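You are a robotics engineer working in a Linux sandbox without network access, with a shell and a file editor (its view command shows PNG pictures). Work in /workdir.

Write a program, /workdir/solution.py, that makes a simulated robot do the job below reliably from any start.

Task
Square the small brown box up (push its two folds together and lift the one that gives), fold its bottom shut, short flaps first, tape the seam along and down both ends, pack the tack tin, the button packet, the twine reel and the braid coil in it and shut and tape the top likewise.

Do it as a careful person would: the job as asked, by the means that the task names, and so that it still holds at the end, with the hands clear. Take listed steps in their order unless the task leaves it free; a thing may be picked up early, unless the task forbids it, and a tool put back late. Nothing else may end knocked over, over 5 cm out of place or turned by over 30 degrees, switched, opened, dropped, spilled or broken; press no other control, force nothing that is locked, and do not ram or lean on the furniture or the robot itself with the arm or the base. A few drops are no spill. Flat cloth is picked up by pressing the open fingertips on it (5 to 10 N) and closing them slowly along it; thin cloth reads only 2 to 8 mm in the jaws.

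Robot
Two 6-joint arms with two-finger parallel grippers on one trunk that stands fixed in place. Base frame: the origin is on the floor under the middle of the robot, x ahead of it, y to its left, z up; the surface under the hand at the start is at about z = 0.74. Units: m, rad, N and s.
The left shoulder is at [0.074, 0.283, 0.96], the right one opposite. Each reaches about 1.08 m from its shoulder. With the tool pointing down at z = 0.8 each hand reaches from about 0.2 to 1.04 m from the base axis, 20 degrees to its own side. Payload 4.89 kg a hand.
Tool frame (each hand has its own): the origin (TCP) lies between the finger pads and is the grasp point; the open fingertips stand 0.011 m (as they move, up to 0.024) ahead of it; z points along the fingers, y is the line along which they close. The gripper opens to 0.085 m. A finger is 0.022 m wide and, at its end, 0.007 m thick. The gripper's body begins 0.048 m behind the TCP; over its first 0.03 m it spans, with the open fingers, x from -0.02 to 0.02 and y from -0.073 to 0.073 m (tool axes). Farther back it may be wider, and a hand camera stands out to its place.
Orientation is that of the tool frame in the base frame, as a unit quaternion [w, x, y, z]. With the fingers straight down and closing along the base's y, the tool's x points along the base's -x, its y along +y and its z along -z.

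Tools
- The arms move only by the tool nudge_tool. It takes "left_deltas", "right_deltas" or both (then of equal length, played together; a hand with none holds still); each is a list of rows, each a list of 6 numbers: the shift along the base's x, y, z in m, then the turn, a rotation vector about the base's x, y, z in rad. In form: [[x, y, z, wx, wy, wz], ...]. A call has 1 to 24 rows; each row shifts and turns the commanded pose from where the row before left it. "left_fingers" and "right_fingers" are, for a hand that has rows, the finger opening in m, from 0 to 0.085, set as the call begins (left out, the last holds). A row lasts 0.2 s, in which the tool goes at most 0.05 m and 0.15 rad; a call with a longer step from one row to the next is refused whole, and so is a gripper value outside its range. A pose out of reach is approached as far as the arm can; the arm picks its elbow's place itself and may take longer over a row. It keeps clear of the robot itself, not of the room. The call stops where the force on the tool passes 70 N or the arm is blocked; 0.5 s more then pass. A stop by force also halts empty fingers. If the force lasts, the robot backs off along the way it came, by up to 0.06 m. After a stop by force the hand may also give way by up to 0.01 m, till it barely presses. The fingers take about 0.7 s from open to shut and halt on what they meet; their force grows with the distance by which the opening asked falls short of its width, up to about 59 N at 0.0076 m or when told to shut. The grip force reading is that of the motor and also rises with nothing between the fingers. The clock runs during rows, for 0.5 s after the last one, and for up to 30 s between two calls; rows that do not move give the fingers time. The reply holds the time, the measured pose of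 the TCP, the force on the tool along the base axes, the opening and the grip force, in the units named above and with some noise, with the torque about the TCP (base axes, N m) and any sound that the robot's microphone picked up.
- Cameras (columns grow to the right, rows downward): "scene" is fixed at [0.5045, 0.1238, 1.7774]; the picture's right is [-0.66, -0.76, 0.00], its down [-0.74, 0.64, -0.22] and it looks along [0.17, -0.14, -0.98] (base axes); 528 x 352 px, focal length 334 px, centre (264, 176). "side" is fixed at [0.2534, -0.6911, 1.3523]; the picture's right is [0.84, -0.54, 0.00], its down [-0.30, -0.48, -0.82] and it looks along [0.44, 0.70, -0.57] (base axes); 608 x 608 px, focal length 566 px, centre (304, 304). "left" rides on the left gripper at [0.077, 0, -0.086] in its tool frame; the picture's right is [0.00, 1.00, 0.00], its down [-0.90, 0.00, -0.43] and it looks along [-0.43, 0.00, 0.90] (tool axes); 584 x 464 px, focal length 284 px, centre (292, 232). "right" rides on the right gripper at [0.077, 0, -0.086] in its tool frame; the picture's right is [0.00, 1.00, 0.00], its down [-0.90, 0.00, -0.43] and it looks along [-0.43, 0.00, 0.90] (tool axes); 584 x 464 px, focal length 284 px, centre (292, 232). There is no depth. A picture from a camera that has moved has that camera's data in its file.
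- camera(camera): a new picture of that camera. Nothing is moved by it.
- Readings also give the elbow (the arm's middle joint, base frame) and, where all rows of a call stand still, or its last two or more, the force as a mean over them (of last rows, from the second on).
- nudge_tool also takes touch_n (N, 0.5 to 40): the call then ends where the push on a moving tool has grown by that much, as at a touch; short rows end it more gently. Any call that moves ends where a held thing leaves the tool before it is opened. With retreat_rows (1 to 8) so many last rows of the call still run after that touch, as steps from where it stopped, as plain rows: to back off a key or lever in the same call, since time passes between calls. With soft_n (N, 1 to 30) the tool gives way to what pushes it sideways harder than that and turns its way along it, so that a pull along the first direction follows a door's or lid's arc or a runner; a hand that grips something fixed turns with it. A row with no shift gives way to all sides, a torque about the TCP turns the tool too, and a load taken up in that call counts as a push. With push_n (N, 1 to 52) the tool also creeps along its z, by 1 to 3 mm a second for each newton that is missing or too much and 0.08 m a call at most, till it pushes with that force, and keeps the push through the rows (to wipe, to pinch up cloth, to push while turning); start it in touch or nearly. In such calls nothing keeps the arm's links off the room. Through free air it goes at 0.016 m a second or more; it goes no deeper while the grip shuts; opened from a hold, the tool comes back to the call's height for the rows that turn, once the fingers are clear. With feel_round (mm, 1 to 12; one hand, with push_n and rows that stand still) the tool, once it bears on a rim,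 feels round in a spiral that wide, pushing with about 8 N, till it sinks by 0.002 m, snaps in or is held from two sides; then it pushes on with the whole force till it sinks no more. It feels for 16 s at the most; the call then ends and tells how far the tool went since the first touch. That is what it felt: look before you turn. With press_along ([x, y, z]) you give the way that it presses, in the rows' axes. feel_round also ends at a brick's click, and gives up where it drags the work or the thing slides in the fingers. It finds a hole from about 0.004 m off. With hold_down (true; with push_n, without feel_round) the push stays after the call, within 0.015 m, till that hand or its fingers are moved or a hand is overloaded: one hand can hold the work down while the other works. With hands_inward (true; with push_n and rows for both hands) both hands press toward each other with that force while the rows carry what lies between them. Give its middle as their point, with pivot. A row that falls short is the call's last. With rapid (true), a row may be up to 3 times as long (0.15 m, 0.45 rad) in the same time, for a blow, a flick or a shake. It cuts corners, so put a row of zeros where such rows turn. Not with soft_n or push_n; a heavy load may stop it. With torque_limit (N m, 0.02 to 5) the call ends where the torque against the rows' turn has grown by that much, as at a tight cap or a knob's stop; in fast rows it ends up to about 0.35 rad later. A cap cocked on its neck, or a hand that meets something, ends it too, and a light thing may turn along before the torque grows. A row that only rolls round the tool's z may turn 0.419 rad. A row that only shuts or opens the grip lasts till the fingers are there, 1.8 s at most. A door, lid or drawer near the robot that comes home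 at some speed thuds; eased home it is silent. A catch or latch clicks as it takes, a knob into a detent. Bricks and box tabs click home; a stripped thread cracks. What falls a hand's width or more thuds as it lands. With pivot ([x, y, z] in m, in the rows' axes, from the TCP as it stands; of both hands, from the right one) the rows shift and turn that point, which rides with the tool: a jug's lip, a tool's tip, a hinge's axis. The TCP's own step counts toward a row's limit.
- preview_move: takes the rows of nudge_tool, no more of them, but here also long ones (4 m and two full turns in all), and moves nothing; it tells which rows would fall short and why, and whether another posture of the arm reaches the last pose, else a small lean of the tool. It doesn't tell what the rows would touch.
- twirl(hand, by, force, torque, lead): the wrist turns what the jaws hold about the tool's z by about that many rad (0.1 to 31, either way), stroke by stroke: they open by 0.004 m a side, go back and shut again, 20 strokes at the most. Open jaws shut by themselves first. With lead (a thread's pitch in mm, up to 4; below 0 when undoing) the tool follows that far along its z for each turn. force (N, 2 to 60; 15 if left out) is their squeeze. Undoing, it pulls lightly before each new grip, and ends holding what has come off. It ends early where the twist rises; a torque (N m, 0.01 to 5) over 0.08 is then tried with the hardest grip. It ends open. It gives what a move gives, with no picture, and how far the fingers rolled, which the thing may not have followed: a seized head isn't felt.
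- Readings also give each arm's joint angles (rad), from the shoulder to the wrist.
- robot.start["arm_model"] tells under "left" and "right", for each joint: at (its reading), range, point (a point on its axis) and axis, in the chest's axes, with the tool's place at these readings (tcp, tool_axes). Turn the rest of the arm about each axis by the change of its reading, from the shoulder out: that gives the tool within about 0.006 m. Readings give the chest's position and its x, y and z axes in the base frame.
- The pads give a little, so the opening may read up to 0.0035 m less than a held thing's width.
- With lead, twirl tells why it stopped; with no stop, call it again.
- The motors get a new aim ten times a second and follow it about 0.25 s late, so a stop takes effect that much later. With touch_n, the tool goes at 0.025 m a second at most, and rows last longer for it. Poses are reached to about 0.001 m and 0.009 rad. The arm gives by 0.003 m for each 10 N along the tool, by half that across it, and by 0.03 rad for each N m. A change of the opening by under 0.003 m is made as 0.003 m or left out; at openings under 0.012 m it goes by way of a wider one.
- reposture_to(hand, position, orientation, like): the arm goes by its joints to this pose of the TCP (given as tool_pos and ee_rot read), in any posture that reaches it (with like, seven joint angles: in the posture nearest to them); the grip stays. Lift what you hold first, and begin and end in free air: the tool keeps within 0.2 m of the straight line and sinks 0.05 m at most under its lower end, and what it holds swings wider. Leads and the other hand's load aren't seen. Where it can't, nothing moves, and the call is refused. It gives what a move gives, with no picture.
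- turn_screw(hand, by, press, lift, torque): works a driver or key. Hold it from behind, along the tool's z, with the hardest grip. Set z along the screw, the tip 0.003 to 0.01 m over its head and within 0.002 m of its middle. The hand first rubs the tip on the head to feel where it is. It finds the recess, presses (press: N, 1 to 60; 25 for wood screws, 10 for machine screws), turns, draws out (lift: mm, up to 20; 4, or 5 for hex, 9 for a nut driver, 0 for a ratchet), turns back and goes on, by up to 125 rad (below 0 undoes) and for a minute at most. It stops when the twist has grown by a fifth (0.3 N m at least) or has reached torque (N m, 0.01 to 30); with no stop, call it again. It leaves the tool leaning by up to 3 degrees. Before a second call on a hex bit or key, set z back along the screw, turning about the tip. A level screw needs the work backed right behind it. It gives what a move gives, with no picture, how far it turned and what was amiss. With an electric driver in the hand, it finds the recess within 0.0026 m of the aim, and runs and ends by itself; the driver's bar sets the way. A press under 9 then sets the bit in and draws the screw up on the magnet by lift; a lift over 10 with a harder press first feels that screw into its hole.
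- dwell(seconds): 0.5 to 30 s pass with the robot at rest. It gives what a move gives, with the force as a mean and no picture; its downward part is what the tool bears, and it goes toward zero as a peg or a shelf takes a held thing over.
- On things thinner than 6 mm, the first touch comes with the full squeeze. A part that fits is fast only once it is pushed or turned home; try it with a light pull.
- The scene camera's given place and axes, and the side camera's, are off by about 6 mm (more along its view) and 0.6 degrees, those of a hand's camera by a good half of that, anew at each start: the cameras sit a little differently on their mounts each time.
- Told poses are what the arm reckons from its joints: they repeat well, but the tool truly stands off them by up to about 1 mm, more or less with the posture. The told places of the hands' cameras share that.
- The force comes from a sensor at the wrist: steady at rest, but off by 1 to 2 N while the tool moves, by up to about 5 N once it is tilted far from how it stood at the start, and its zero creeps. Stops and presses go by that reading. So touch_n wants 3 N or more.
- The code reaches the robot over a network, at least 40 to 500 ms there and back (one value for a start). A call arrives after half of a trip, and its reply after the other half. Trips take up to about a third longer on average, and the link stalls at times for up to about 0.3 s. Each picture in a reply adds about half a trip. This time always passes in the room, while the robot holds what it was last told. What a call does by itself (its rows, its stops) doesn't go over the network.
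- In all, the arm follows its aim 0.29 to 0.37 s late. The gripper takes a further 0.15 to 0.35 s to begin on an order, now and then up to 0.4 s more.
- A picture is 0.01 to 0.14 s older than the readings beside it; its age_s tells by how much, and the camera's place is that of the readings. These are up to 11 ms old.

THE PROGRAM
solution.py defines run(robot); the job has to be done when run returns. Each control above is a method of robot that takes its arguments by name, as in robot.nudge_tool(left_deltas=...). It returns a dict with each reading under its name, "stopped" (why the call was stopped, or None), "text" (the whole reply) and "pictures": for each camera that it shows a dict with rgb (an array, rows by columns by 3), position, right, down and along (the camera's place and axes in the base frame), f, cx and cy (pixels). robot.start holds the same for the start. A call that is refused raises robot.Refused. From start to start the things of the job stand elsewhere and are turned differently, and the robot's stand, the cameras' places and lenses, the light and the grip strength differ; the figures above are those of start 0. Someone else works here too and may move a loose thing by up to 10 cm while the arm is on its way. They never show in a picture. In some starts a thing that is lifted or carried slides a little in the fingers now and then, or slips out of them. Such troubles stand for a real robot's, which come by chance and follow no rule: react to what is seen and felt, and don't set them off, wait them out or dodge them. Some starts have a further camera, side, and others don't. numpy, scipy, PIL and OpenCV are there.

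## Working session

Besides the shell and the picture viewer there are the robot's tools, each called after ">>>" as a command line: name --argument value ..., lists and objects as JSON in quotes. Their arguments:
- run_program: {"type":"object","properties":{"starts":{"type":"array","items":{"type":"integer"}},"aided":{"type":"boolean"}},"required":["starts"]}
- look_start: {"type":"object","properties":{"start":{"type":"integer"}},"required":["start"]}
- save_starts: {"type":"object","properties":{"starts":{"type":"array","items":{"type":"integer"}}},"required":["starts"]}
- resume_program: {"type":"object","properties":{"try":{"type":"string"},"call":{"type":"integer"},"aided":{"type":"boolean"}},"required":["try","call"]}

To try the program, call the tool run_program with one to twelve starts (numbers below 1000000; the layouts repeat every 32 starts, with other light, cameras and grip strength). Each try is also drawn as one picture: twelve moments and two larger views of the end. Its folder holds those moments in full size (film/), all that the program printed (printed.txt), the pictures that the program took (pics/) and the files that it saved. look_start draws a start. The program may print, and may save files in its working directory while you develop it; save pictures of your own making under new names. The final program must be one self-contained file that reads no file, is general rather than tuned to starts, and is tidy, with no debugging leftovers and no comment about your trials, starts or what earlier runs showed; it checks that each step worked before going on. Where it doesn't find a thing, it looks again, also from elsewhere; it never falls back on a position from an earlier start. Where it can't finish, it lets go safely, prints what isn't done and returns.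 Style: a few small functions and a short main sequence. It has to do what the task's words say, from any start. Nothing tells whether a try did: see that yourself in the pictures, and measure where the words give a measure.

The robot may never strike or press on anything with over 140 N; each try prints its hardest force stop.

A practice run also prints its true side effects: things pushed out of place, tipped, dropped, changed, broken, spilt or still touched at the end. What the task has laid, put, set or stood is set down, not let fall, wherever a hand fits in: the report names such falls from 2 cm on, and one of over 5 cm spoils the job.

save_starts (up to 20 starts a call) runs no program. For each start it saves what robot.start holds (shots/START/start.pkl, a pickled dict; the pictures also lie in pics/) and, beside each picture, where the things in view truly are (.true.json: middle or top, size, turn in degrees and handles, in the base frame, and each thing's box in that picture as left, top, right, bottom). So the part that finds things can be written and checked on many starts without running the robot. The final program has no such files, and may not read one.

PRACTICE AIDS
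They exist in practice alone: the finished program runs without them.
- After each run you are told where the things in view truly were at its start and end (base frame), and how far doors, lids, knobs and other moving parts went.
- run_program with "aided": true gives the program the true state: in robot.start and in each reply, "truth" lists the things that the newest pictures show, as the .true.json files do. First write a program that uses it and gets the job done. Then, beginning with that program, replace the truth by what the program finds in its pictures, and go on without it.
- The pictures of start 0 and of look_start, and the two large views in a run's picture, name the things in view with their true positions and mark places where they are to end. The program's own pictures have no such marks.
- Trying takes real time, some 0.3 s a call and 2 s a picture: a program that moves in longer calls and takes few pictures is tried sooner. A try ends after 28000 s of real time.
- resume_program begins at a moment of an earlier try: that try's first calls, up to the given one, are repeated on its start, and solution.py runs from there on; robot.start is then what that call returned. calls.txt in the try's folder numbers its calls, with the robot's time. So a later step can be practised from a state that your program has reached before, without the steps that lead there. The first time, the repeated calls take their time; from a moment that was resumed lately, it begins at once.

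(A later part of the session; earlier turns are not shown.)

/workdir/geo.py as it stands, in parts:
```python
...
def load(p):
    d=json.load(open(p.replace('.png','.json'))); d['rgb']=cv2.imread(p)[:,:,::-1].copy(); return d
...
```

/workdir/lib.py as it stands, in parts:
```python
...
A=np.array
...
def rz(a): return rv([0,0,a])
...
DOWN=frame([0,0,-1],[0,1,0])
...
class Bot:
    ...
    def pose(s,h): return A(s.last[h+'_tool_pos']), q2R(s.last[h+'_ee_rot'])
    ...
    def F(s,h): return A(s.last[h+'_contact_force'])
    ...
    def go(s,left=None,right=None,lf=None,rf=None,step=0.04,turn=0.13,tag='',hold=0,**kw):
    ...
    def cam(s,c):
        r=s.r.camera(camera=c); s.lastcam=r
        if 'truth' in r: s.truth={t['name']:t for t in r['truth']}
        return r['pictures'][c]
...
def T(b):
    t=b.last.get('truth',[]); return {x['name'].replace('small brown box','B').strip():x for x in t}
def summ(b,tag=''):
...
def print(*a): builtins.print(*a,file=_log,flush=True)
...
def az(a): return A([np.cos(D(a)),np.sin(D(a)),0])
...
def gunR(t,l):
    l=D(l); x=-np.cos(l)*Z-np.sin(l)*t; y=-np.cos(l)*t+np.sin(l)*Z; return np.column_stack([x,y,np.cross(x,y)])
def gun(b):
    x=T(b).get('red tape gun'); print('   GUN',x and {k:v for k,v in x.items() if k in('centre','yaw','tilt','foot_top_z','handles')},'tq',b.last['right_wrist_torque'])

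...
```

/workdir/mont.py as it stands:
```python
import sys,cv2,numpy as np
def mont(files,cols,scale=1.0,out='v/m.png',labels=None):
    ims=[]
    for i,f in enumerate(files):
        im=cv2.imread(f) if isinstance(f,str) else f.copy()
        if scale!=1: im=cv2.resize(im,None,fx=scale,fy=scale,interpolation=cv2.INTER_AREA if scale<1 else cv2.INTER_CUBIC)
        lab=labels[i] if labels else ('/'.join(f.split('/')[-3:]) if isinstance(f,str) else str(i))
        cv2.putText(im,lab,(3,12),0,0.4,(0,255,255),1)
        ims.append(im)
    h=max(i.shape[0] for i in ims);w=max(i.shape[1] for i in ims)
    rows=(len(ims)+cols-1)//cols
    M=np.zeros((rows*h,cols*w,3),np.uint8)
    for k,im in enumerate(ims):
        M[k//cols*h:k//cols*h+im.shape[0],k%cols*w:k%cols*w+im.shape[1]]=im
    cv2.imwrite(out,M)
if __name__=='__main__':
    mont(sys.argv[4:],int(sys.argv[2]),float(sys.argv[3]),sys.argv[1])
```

View /workdir/v/a.png

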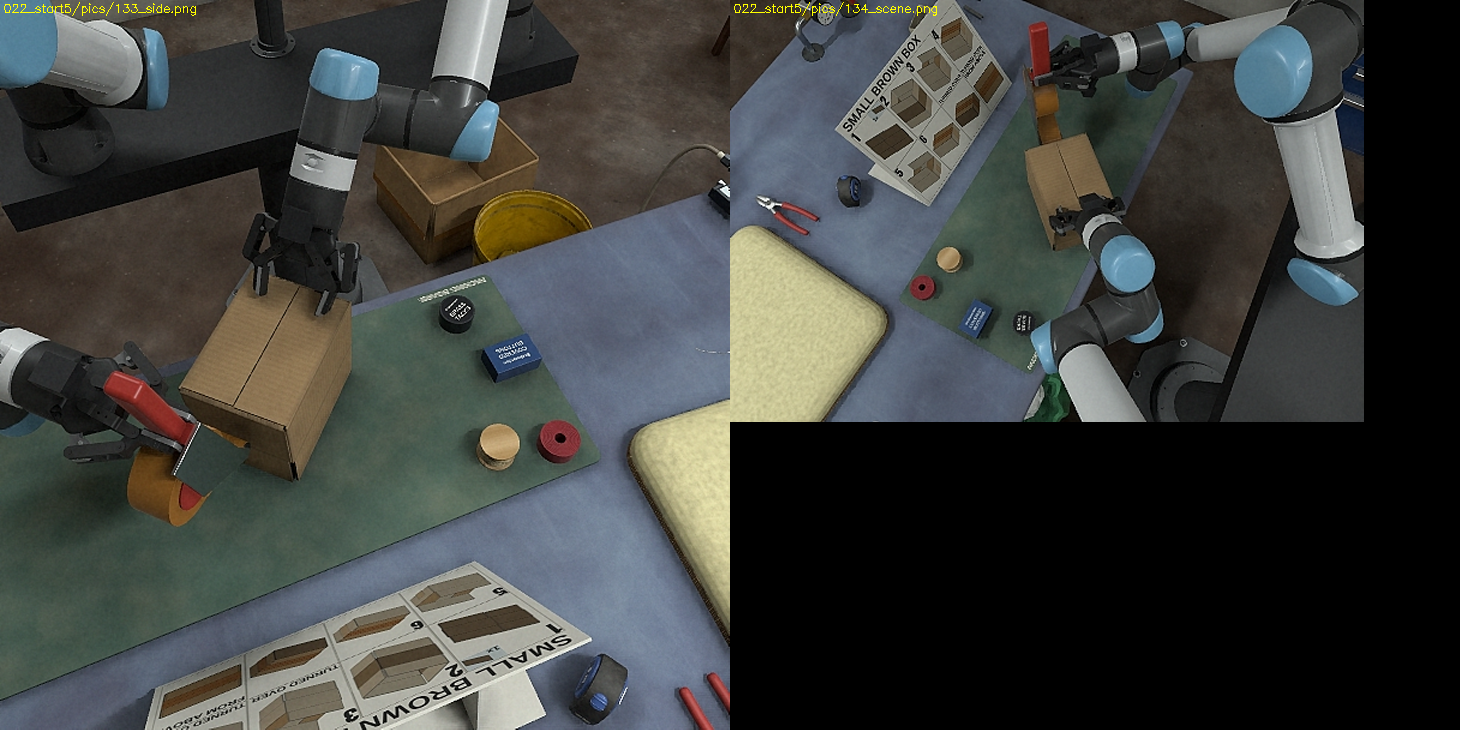

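```bash
cd /workdir; ls; cat lib.py; tail -5 runs/022_start5/calls.txt; cat runs/022_start5/solution.py
```

```text
__pycache__
geo.py
kin.py
lay.py
lg.sh
lib.py
mont.py
pics
runs
shots
solution.py
start0
v
import numpy as np, json, cv2, os
from scipy.spatial.transform import Rotation as Rot
np.set_printoptions(precision=4,suppress=True,linewidth=200)
A=np.array
def unit(v): v=A(v,float); return v/np.linalg.norm(v)
def q2R(q): return Rot.from_quat([q[1],q[2],q[3],q[0]]).as_matrix()
def R2q(R): q=Rot.from_matrix(R).as_quat(); return [q[3],q[0],q[1],q[2]]
def rv(v): return Rot.from_rotvec(v).as_matrix()
def rz(a): return rv([0,0,a])
def frame(z,y):
    z=unit(z); y=A(y,float); y=unit(y-z*(y@z)); return np.column_stack([np.cross(y,z),y,z])
DOWN=frame([0,0,-1],[0,1,0])
D=np.radians
class Bot:
    def __init__(s,robot):
        s.r=robot; s.last=robot.start; s.cmd={}; s.sync()
    def pose(s,h): return A(s.last[h+'_tool_pos']), q2R(s.last[h+'_ee_rot'])
    def sync(s,hs=('left','right')):
        for h in hs: s.cmd[h]=s.pose(h)
    def F(s,h): return A(s.last[h+'_contact_force'])
    def rows(s,paths,step=0.04,turn=0.13):
        cur=dict(s.cmd); out={h:[] for h in paths}
        for i in range(max(len(p) for p in paths.values())):
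            legs={}
            for h,p in paths.items():
                P,R=p[min(i,len(p)-1)]
                legs[h]=(cur[h],(cur[h][0] if P is None else A(P,float),cur[h][1] if R is None else R))
            k=1
            while True:
                new={h:steps(h,a,b,k) for h,(a,b) in legs.items()}
                m=max(max(np.linalg.norm(r[:,:3],axis=1).max()/step,np.linalg.norm(r[:,3:],axis=1).max()/turn) for r in new.values())
                if m<=1: break
                k=max(k+1,int(k*m))
            for h in paths: out[h]+=new[h].tolist(); cur[h]=legs[h][1]
        return out,cur
    def go(s,left=None,right=None,lf=None,rf=None,step=0.04,turn=0.13,tag='',hold=0,**kw):
        paths={h:(p if isinstance(p,list) else [p]) for h,p in(('left',left),('right',right)) if p is not None}
        if lf is not None: paths.setdefault('left',[(None,None)])
        if rf is not None: paths.setdefault('right',[(None,None)])
        rows,end=s.rows(paths,step,turn)
        for h in rows: rows[h]+=[[0.]*6]*hold
        n=len(next(iter(rows.values())))
        for i in range(0,n,24):
            a={h+'_deltas':r[i:i+24] for h,r in rows.items()}
            if i==0:
                if lf is not None: a['left_fingers']=lf
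                if rf is not None: a['right_fingers']=rf
            s.last=s.r.nudge_tool(**a,**kw)
            short=[k+': '+v for k,v in s.last.items() if 'out of reach' in k]
            if short: s.log(tag,paths); raise RuntimeError(str(short))
            if s.last['stopped']:
                s.sync(list(paths)); break
        else: s.cmd=end
        s.log(tag,paths)
        return s.last['stopped']
    def log(s,tag,hs=('left','right')):
        t='t=%.1f %s'%(s.last['time_s'],tag)
        for h in hs:
            P,R=s.pose(h); e=Rot.from_matrix(R@s.cmd[h][1].T).magnitude()
            t+=' | %s p=%s err=%s/%.3f F=%s w=%.4f g=%.0f'%(h[0],P,np.round((P-s.cmd[h][0])*1000,1),e,s.F(h),s.last[h+'_grip_width'],s.last[h+'_grip_force'])
        if s.last['stopped']: t+=' STOP: '+str(s.last['stopped'])
        print(t)
    def cam(s,c):
        r=s.r.camera(camera=c); s.lastcam=r
        if 'truth' in r: s.truth={t['name']:t for t in r['truth']}
        return r['pictures'][c]
def look_from(campos,target,y):
    """tool pose that puts the hand camera at campos looking at target, picture's right about y"""
    al=unit(A(target)-A(campos)); y=unit(A(y,float)-al*(al@A(y,float))); dn=np.cross(al,y)
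    Ct=np.column_stack([[0,1,0],[-0.9015,0,-0.4328],[-0.4328,0,0.9015]])
    R=np.column_stack([y,dn,al])@Ct.T
    return A(campos)-R@A([0.077,0,-0.086]),R
def T(b):
    t=b.last.get('truth',[]); return {x['name'].replace('small brown box','B').strip():x for x in t}
def summ(b,tag=''):
    t=T(b); s=''
    for n,x in t.items():
        if 'now' in x: s+=' %s=%.1f'%(''.join(w[0] if w not in('bottom','back') else {'bottom':'b','back':'k'}[w] for w in n.split()[1:3]),x['now'])
    x=t.get('B'); 
    if x: s+=' | B %s yaw %s tilt %s'%(x['centre'],x['yaw'],x['tilt'])
    x=t.get('B inside')
    if x: s+=' | in %s %s'%(x.get('top'),x.get('yaw'))
    print('   TR',tag,s)
import builtins
_log=open('log.txt','w')
def print(*a): builtins.print(*a,file=_log,flush=True)
Z=A([0,0,1.])
def az(a): return A([np.cos(D(a)),np.sin(D(a)),0])
def aim(a,p,roll=0):
    """tool pointing to azimuth a, pitched p down, camera on top (roll 0), fingers closing level"""
    z=az(a)*np.cos(D(p))-Z*np.sin(D(p)); R=frame(z,-az(a+90)); return R@rz(D(roll))
def gunR(t,l):
    l=D(l); x=-np.cos(l)*Z-np.sin(l)*t; y=-np.cos(l)*t+np.sin(l)*Z; return np.column_stack([x,y,np.cross(x,y)])
def gun(b):
    x=T(b).get('red tape gun'); print('   GUN',x and {k:v for k,v in x.items() if k in('centre','yaw','tilt','foot_top_z','handles')},'tq',b.last['right_wrist_torque'])

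def tipto(p,N,R,ahead=0.0235,hy=0.0):
    """pose with the fingertips' end face touching the plane through p with normal N"""
    return (A(p)+N*(0.011*abs(R[:,0]@N)+hy*abs(R[:,1]@N))-R[:,2]*ahead,R)
def lean(out,l):
    """tool leaning toward out by l, camera outward"""
    z=-Z*np.cos(D(l))-out*np.sin(D(l)); return frame(z,np.cross(z,out))

def wrist(h,P,R):
    sg=1 if h=='left' else -1; d=P-0.242*R[:,2]-A([0.06,0.42*sg,0])
    a=np.arctan2(d[1],d[0])+sg*np.arcsin(0.134/np.hypot(d[0],d[1]))
    return np.r_[a,Rot.from_matrix(rz(-a)@R@DOWN.T).as_euler('YXZ')]
def steps(h,a,b,k):
    w=np.linspace(wrist(h,*a),wrist(h,*b),k+1)
    R=Rot.from_euler('z',w[:,:1])*Rot.from_euler('YXZ',w[:,1:])
    return np.c_[np.tile((b[0]-a[0])/k,(k,1)),(R[1:]*R[:-1].inv()).as_rotvec()]
95 307.2 s nudge_tool
96 309.4 s nudge_tool
97 309.5 s camera
98 309.7 s camera
99 311.7 s nudge_tool
import sys,os
sys.path.insert(0,'/workdir')
from lib import *
def run(robot):
    b=Bot(robot); summ(b)
    C=A([0.6615,-0.236,0]); n=az(45.5); t=az(135.5)
    up=lambda q,h,o=0:(q[0]+Z*h+o,q[1])
    b.go(left=up(b.cmd['left'],0.1),right=up(b.cmd['right'],0.1))
    RL=aim(-45,50,180); RR=lean(-n,35)
    def lg(out,a,R,r=0.04):
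        a=D(a); N=np.cos(a)*out+np.sin(a)*Z
        return tipto(C+0.05*t+out*0.07+Z*0.913+r*(np.cos(a)*Z-np.sin(a)*out)+0.004*N,N,R,hy=0.007+(0.012 if R is RR else 0))
    L,R=lg(n,-15,RL,0.055),lg(-n,-15,RR,0.055)
    b.go(left=[up(L,0.1,t*0.05),up(L,0.1)],right=[up(R,0.1,-t*0.12),up(R,0.1)],lf=0.0)
    b.go(left=L,right=R,hold=1); summ(b)
    def both(angs):
        r=lambda a:np.interp(a,[0,60],[0.055,0.04])
        b.go(left=[lg(n,a,RL,r(a)) for a in angs],right=[lg(-n,a,RR,r(a)) for a in angs],hold=1,tag=str(angs[-1])); summ(b)
    for a0,a1 in((0,30),(30,60),(60,90),(90,95)): both(np.linspace(a0,a1,5)[1:])
    robot.dwell(seconds=5)
    both(np.linspace(95,40,5)[1:])
    q=tipto(C+0.06*t+Z*0.917,Z,RL,0.011)
    b.go(left=[up(b.cmd['left'],0.06),up(q,0.08)],right=[up(b.cmd['right'],0.1),(A([0.65,-0.5,1.05]),DOWN)],lf=0.085); summ(b)
    b.go(left=up(q,0.003),step=0.01); summ(b)
    b.go(left=(None,None),push_n=18,press_along=[0,0,-1],hold_down=True,hold=8); summ(b)
    gp=A([-0.178,0.033,0.003]); gR=DOWN@rz(np.pi); o=A([0.728+0.1415,-0.605-0.05,0.775])
    b.go(right=(o+gp+[0,0,0.1],gR),rf=0.055)
    b.go(right=(o+gp,gR),step=0.02,hold=1); b.go(rf=0.0,hold=2)
    b.go(right=(o+gp+[0,0,0.04],gR),step=0.005); b.go(right=(o+gp+[0,0,0.3],gR),step=0.015); gun(b)
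    def hand(s,z,l):
        R=gunR(t,l); return (C+t*s+Z*z+R@gp,R@gR)
    b.go(right=hand(-0.16,0.9,-10),step=0.015,turn=0.07,hold=2); gun(b); print(b.last['right_joint angles'])
    b.go(right=hand(-0.13,0.867,-10),step=0.01,hold=2); gun(b); b.cam('side'); b.cam('scene')
    b.go(right=hand(-0.10,0.867,-10),step=0.004,touch_n=4); gun(b); summ(b)
```

```bash
cd /workdir; cat lg.sh; tail -8 runs/022_start5/log.txt; ls runs/022_start5 runs/022_start5/pics; python3 - <<'E'
import json
t=json.load(open('shots/5/pics/000_scene.true.json'))
for x in (t if isinstance(t,list) else t.get('things',t)):
    if 'gun' in x['name'] or x['name']=='small brown box' or 'leaflet' in x['name']: print(x)
E
```

```text
#!/bin/bash
# compact log of the newest run (or of $1)
d=${1:-$(ls -d /workdir/runs/* | tail -1)}
sed -E 's/ (lb|lt|kt|kb|fb|ft|rt|rb)=-?0\.[0-9]//g; s/\| in .*//; s/ w=0.0(50|85)[0-9] g=[0-9]//g; s/ +/ /g; s/stopped in row ([0-9]+) \((left|right) hand\): the force on the tool changed.*/touch r\1/' $d/log.txt | cut -c1-${W:-240}
t=307.2  | r p=[ 0.8189 -0.3936  1.0715] err=[0.2 1.1 1.9]/0.002 F=[-1.9 -0.1 -7. ] w=0.0220 g=47
   GUN {'centre': [0.83, -0.398, 1.033], 'yaw': 135.0, 'tilt': 90, 'foot_top_z': [0.871, 1.195], 'handles': [[0.829, -0.398, 1.128]]} tq [0.43, -0.26, -0.11]
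[-0.466, 0.829, 0.0, 1.522, 3.917, 0.309, 0.169]
t=309.4  | r p=[ 0.7973 -0.3727  1.0386] err=[-0.  1.  2.]/0.002 F=[-2.2  1.  -6.3] w=0.0220 g=46
   GUN {'centre': [0.808, -0.377, 1.0], 'yaw': 135.0, 'tilt': 90, 'foot_top_z': [0.838, 1.162], 'handles': [[0.807, -0.377, 1.095]]} tq [0.37, -0.2, -0.25]
t=311.7  | r p=[ 0.7854 -0.3617  1.0388] err=[0. 0. 0.]/0.000 F=[-1.2  0.  -6.2] w=0.0220 g=47 STOP: stopped in row 7 (right hand): the force on the tool changed by as much as was asked; the commanded pose now lies on the row's line, as far along as the tool got
   GUN {'centre': [0.796, -0.367, 1.0], 'yaw': 135.0, 'tilt': 90, 'foot_top_z': [0.839, 1.162], 'handles': [[0.795, -0.365, 1.096]]} tq [0.24, -0.26, -0.15]
   TR   lb=92.0 lw=89.3 kb=90.5 fb=90.4 kw=90.7 rb=95.5 lt=0.0 kt=0.5 ft=0.9 | B [0.61, -0.289, 0.865] yaw -43.0 tilt 90 | in [0.66, -0.237, 0.907] -43.0
runs/022_start5:
calls.txt
film
film.png
log.txt
pics
printed.txt
solution.py

runs/022_start5/pics:
133_side.json
133_side.png
134_scene.json
134_scene.png
{'name': 'small brown box', 'centre': [0.725, -0.21, 0.748], 'size': [0.2, 0.096, 0.004], 'yaw': -90.0, 'tilt': 0, 'foot_top_z': [0.746, 0.749]}
{'name': 'red tape gun', 'centre': [0.728, -0.605, 0.775], 'size': [0.307, 0.125, 0.058], 'yaw': 0.0, 'tilt': 0, 'foot_top_z': [0.746, 0.804], 'handles': [[0.635, -0.622, 0.775]], 'box': [278, 32, 360, 86]}
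```

```bash
cd /workdir; python3 - <<'E'
from PIL import Image
im=Image.open('runs/022_start5/pics/133_side.png'); print(im.size)
im.resize((1216,1216),Image.LANCZOS).save('v/a.png')
E
ls runs; ls runs/012_start5/pics runs/011_start5/pics 2>/dev/null | head -40
```

```text
(608, 608)
003_start4
004_start5
005_start5
006_start5
007_start5
008_start5
009_start5
010_start5
011_start5
012_start5
013_start5
014_start5
015_start5
016_start5
017_start5
018_start5
019_start5
020_start5
021_start5
022_start5
runs/011_start5/pics:
017_left.json
017_left.png
026_left.json
026_left.png
030_left.json
030_left.png
037_left.json
037_left.png
038_side.json
038_side.png

runs/012_start5/pics:
040_side.json
040_side.png
050_left.json
050_left.png
051_side.json
051_side.png
054_left.json
054_left.png
062_left.json
062_left.png
063_side.json
063_side.png
065_left.json
065_left.png
073_left.json
073_left.png
074_side.json
074_side.png
076_left.json
076_left.png
```

View /workdir/v/a.png

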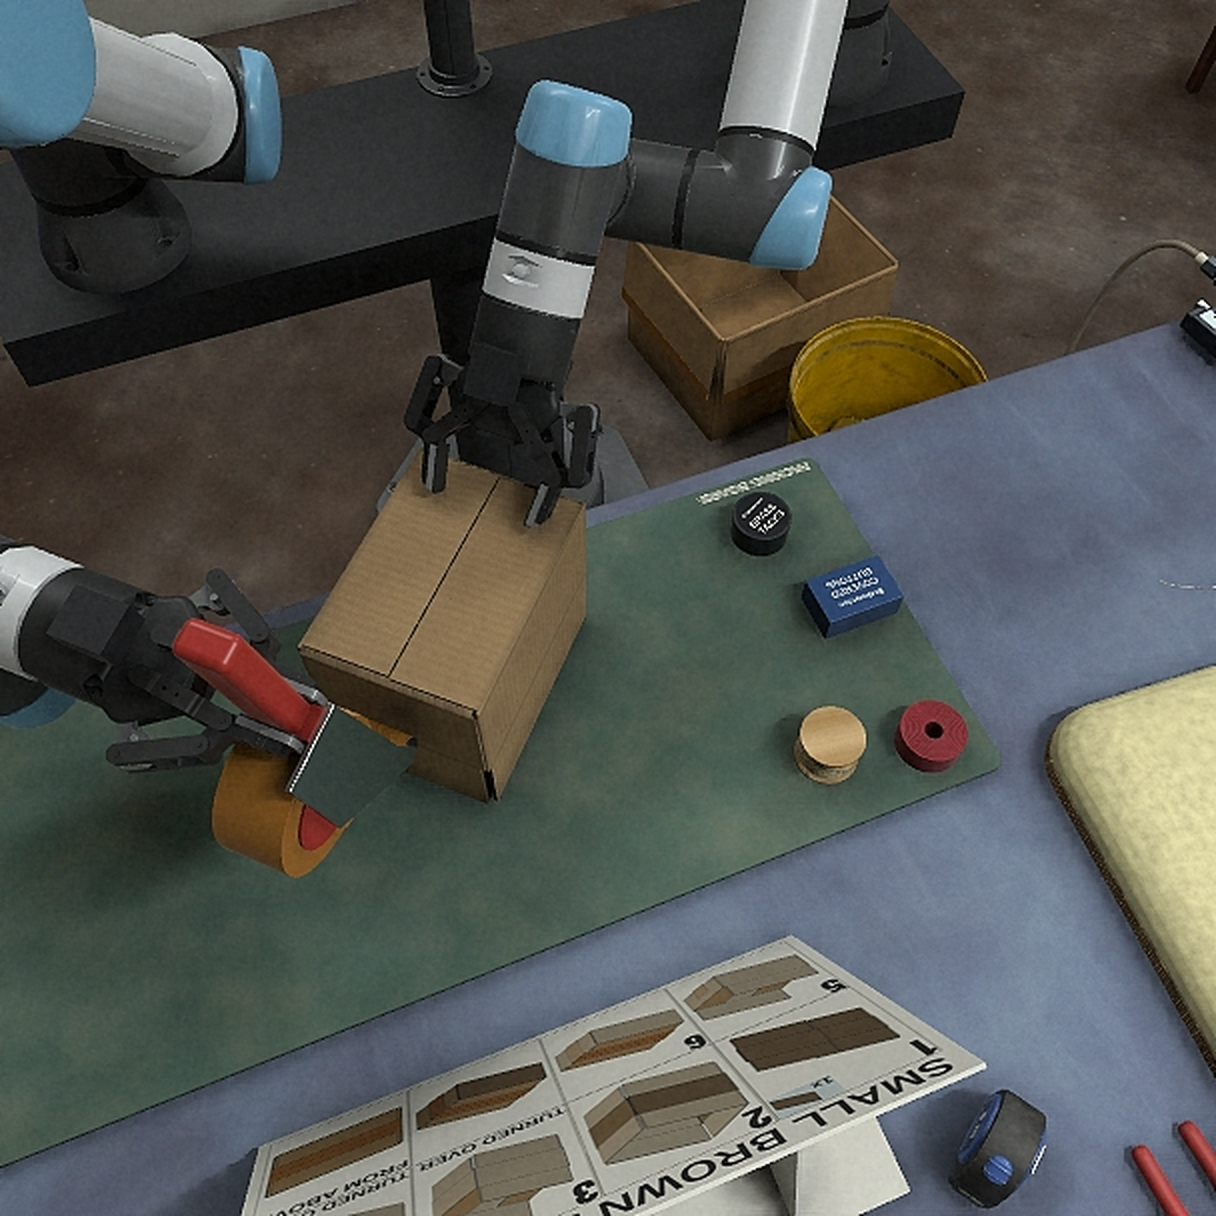

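```bash
cd /workdir; python3 mont.py v/a.png 3 1.0 runs/011_start5/pics/017_left.png runs/011_start5/pics/026_left.png runs/011_start5/pics/030_left.png runs/011_start5/pics/037_left.png runs/012_start5/pics/050_left.png runs/012_start5/pics/065_left.png; ls -t v | head -30; ls runs/004_start5/pics runs/005_start5/pics runs/003_start4/pics
```

```text
a.png
b.png
runs/003_start4/pics:
000_left.json
000_left.png
000_right.json
000_right.png
000_scene.json
000_scene.png
000_side.json
000_side.png

runs/004_start5/pics:
000_left.json
000_left.png
000_right.json
000_right.png
000_scene.json
000_scene.png
000_side.json
000_side.png
002_right.json
002_right.png
004_right.json
004_right.png
007_right.json
007_right.png
009_right.json
009_right.png
013_right.json
013_right.png
017_right.json
017_right.png

runs/005_start5/pics:
000_left.json
000_left.png
000_right.json
000_right.png
000_scene.json
000_scene.png
000_side.json
000_side.png
007_side.json
007_side.png
008_left.json
008_left.png
009_right.json
009_right.png
010_scene.json
010_scene.png
023_side.json
023_side.png
```

View /workdir/v/a.png

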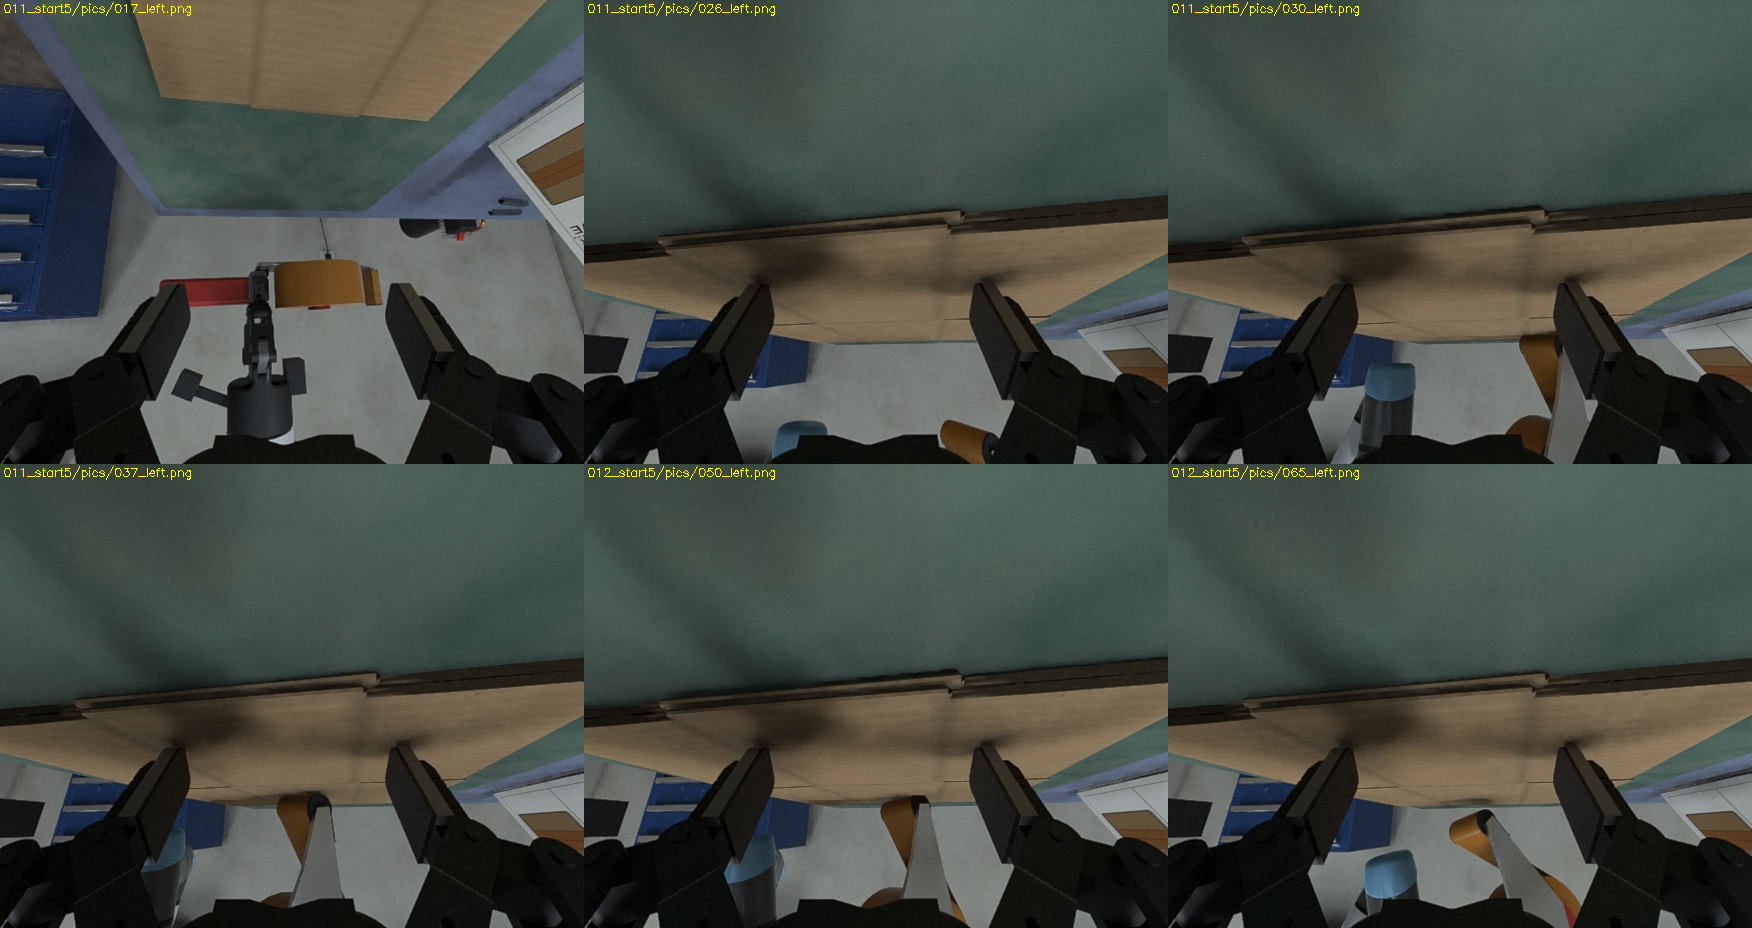

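```bash
cd /workdir; python3 mont.py v/a.png 3 1.0 runs/004_start5/pics/0{02,04,07,09,13,17}_right.png
```

```text
(no output)
```

View /workdir/v/a.png

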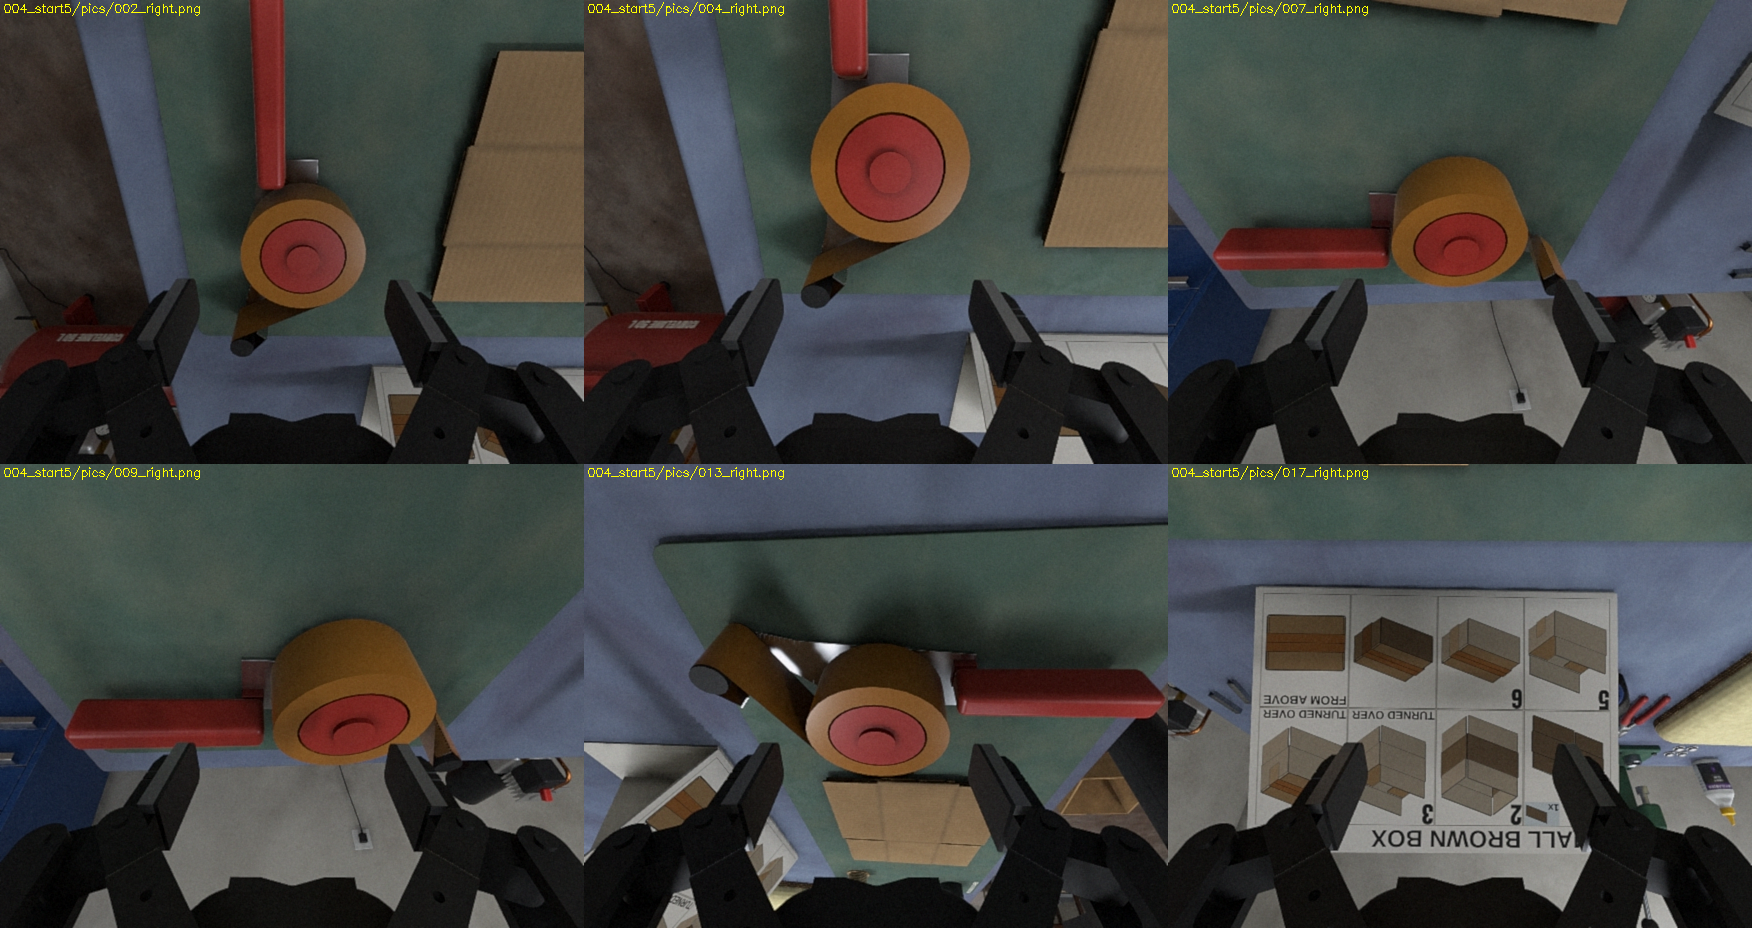

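```bash
cd /workdir; python3 - <<'E'
from PIL import Image
im=Image.open('runs/004_start5/pics/017_right.png').crop((80,115,460,390)).rotate(180).resize((1520,1100),Image.LANCZOS).save('v/b.png')
E
cat > solution.py <<'E'
import sys,os
sys.path.insert(0,'/workdir')
from lib import *
def run(robot):
    b=Bot(robot); summ(b)
    C=A([0.660,-0.237,0]); t=az(136.5); n=az(46.5)
    gp=A([-0.178,0.033,0.003]); gR=DOWN@rz(np.pi)
    def hand(s,z,l):
        R=gunR(t,l); return (C+t*s+Z*z+R@gp,R@gR)
    def roller():
        P,R=b.pose('right'); p=P-R@gR.T@gp-C; F=b.F('right'); print('   roller s=%.4f n=%.4f z=%.4f Ft=%.1f Fz=%.1f'%(p@t,p@n,p[2],F@t,F[2]), [k for k in b.last if 'sound' in k or 'hear' in k], [k for k in T(b) if 'tape' in k]); return p
    p=roller(); s0=p@t
    print(b.last['text'][-600:])
    for ds in(0.003,0.006):
        b.go(right=hand(s0+ds,0.867,-10),step=0.002,hold=3); roller(); gun(b); summ(b)
    b.cam('left')
    b.go(right=hand(s0+0.006,0.89,-10),step=0.005,hold=3); roller(); gun(b); b.cam('side')
    b.go(right=hand(s0+0.006,0.915,-10),step=0.005,hold=3); roller(); gun(b); summ(b)
    b.go(right=[hand(s0+0.008,0.922,-10),hand(s0+0.012,0.925,-10),hand(s0+0.02,0.925,-10)],step=0.003,hold=3); roller(); gun(b); summ(b)
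    b.go(right=hand(-0.03,0.925,-10),step=0.008,hold=3); roller(); gun(b); summ(b)
    b.cam('side'); b.cam('left'); b.cam('right'); print(b.last['text'][-600:])
E
```

```text
(no output)
```

>>> resume_program --try "runs/022_start5" --call 99 --aided true

```text
start 5: the program ran to its end; ended at 327 s after 11 calls; force stops 0; side effects: trim carton back bottom is still touched; trim carton front bottom is still touched; trim gun is still touched; picture: runs/023_start5/film.png
truly, at the start (base frame, m): small brown box middle [0.725, -0.21, 0.748], turned -90.0 degrees; tack tin middle [0.617, 0.068, 0.761], turned 115.0 degrees; small brown box inside top [0.683, -0.21, 0.819], turned -90.0 degrees; button packet middle [0.72, 0.11, 0.761], turned -90.0 degrees; twine reel middle [0.845, 0.021, 0.765], turned 82.0 degrees; braid coil middle [0.867, 0.107, 0.758], turned -62.0 degrees; small brown box back wall middle [0.725, -0.35, 0.757], turned to 178.0 degrees (shut 90.0, open 0.0); small brown box back bottom flap middle [0.641, -0.35, 0.757], turned to 0.0 degrees (shut 90.0, open 0.0); small brown box back top flap middle [0.809, -0.35, 0.757], turned to 0.0 degrees (shut 90.0, open 0.0); packing board middle [0.73, -0.28, 0.743], turned -90.0 degrees; red tape gun middle [0.728, -0.605, 0.775], turned 0.0 degrees; small brown box front bottom flap middle [0.641, -0.21, 0.748], turned to 0.0 degrees (shut 90.0, open 0.0); small brown box left wall middle [0.725, -0.18, 0.754], turned to 2.0 degrees (shut 90.0, open 0.0); small brown box left bottom flap middle [0.645, -0.18, 0.754], turned to 0.0 degrees (shut 90.0, open 0.0); small brown box front top flap middle [0.809, -0.21, 0.748], turned to 0.0 degrees (shut 90.0, open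 0.0); small brown box left top flap middle [0.805, -0.18, 0.754], turned to 0.0 degrees (shut 90.0, open 0.0)
truly, at the end (base frame, m): small brown box middle [0.61, -0.288, 0.865], turned -43.0 degrees; tack tin middle [0.617, 0.068, 0.761], turned 115.0 degrees; small brown box inside top [0.659, -0.236, 0.907], turned -43.0 degrees; button packet middle [0.72, 0.11, 0.761], turned -90.0 degrees; twine reel middle [0.845, 0.021, 0.765], turned 82.0 degrees; braid coil middle [0.867, 0.107, 0.758], turned -62.0 degrees; small brown box left bottom flap middle [0.612, -0.191, 0.908], turned to 92.0 degrees (shut 90.0, open 0.0); red tape gun middle [0.736, -0.307, 1.056], turned 133.0 degrees; small brown box left wall middle [0.586, -0.167, 0.865], turned to 89.2 degrees (shut 90.0, open 0.0); small brown box back bottom flap middle [0.685, -0.211, 0.913], turned to 90.5 degrees (shut 90.0, open 0.0); small brown box front bottom flap middle [0.635, -0.262, 0.913], turned to 90.5 degrees (shut 90.0, open 0.0); small brown box back wall middle [0.71, -0.185, 0.865], turned to 90.8 degrees (shut 90.0, open 0.0); small brown box right bottom flap middle [0.708, -0.282, 0.906], turned to 95.5 degrees (shut 90.0, open 0.0); small brown box left top flap middle [0.586, -0.167, 0.785], turned to 0.0 degrees (shut 90.0, open 0.0); small brown box back top flap middle [0.71, -0.185, 0.781], turned to 0.5 degrees (shut 90.0, open 0.0); small brown box right wall middle [0.734, -0.306, 0.865], turned to 89.2 degrees (shut 90.0, open 0.0)
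truly, parts that move: small brown box back wall turns from 90 (shut) to 0 (open) degrees: 178 at the start, 90.7 to 178 on the way, 90.8 at the end; small brown box back bottom flap turns from 90 (shut) to 0 (open) degrees: 0 at the start, -1.3 to 90.5 on the way, 90.5 at the end; small brown box back top flap turns from 90 (shut) to 0 (open) degrees: 0 at the start, -0.3 to 0.5 on the way, 0.5 at the end; small brown box front bottom flap turns from 90 (shut) to 0 (open) degrees: 0 at the start, 0 to 90.5 on the way, 90.5 at the end; small brown box left wall turns from 90 (shut) to 0 (open) degrees: 2 at the start, 2 to 89.3 on the way, 89.2 at the end; small brown box left bottom flap turns from 90 (shut) to 0 (open) degrees: 0 at the start, 0 to 92 on the way, 92 at the end; small brown box front top flap turns from 90 (shut) to 0 (open) degrees: 0 at the start, 0 to 2.1 on the way, 0.8 at the end; small brown box left top flap turns from 90 (shut) to 0 (open) degrees: 0 at the start, 0 to 0 on the way, 0 at the end
```

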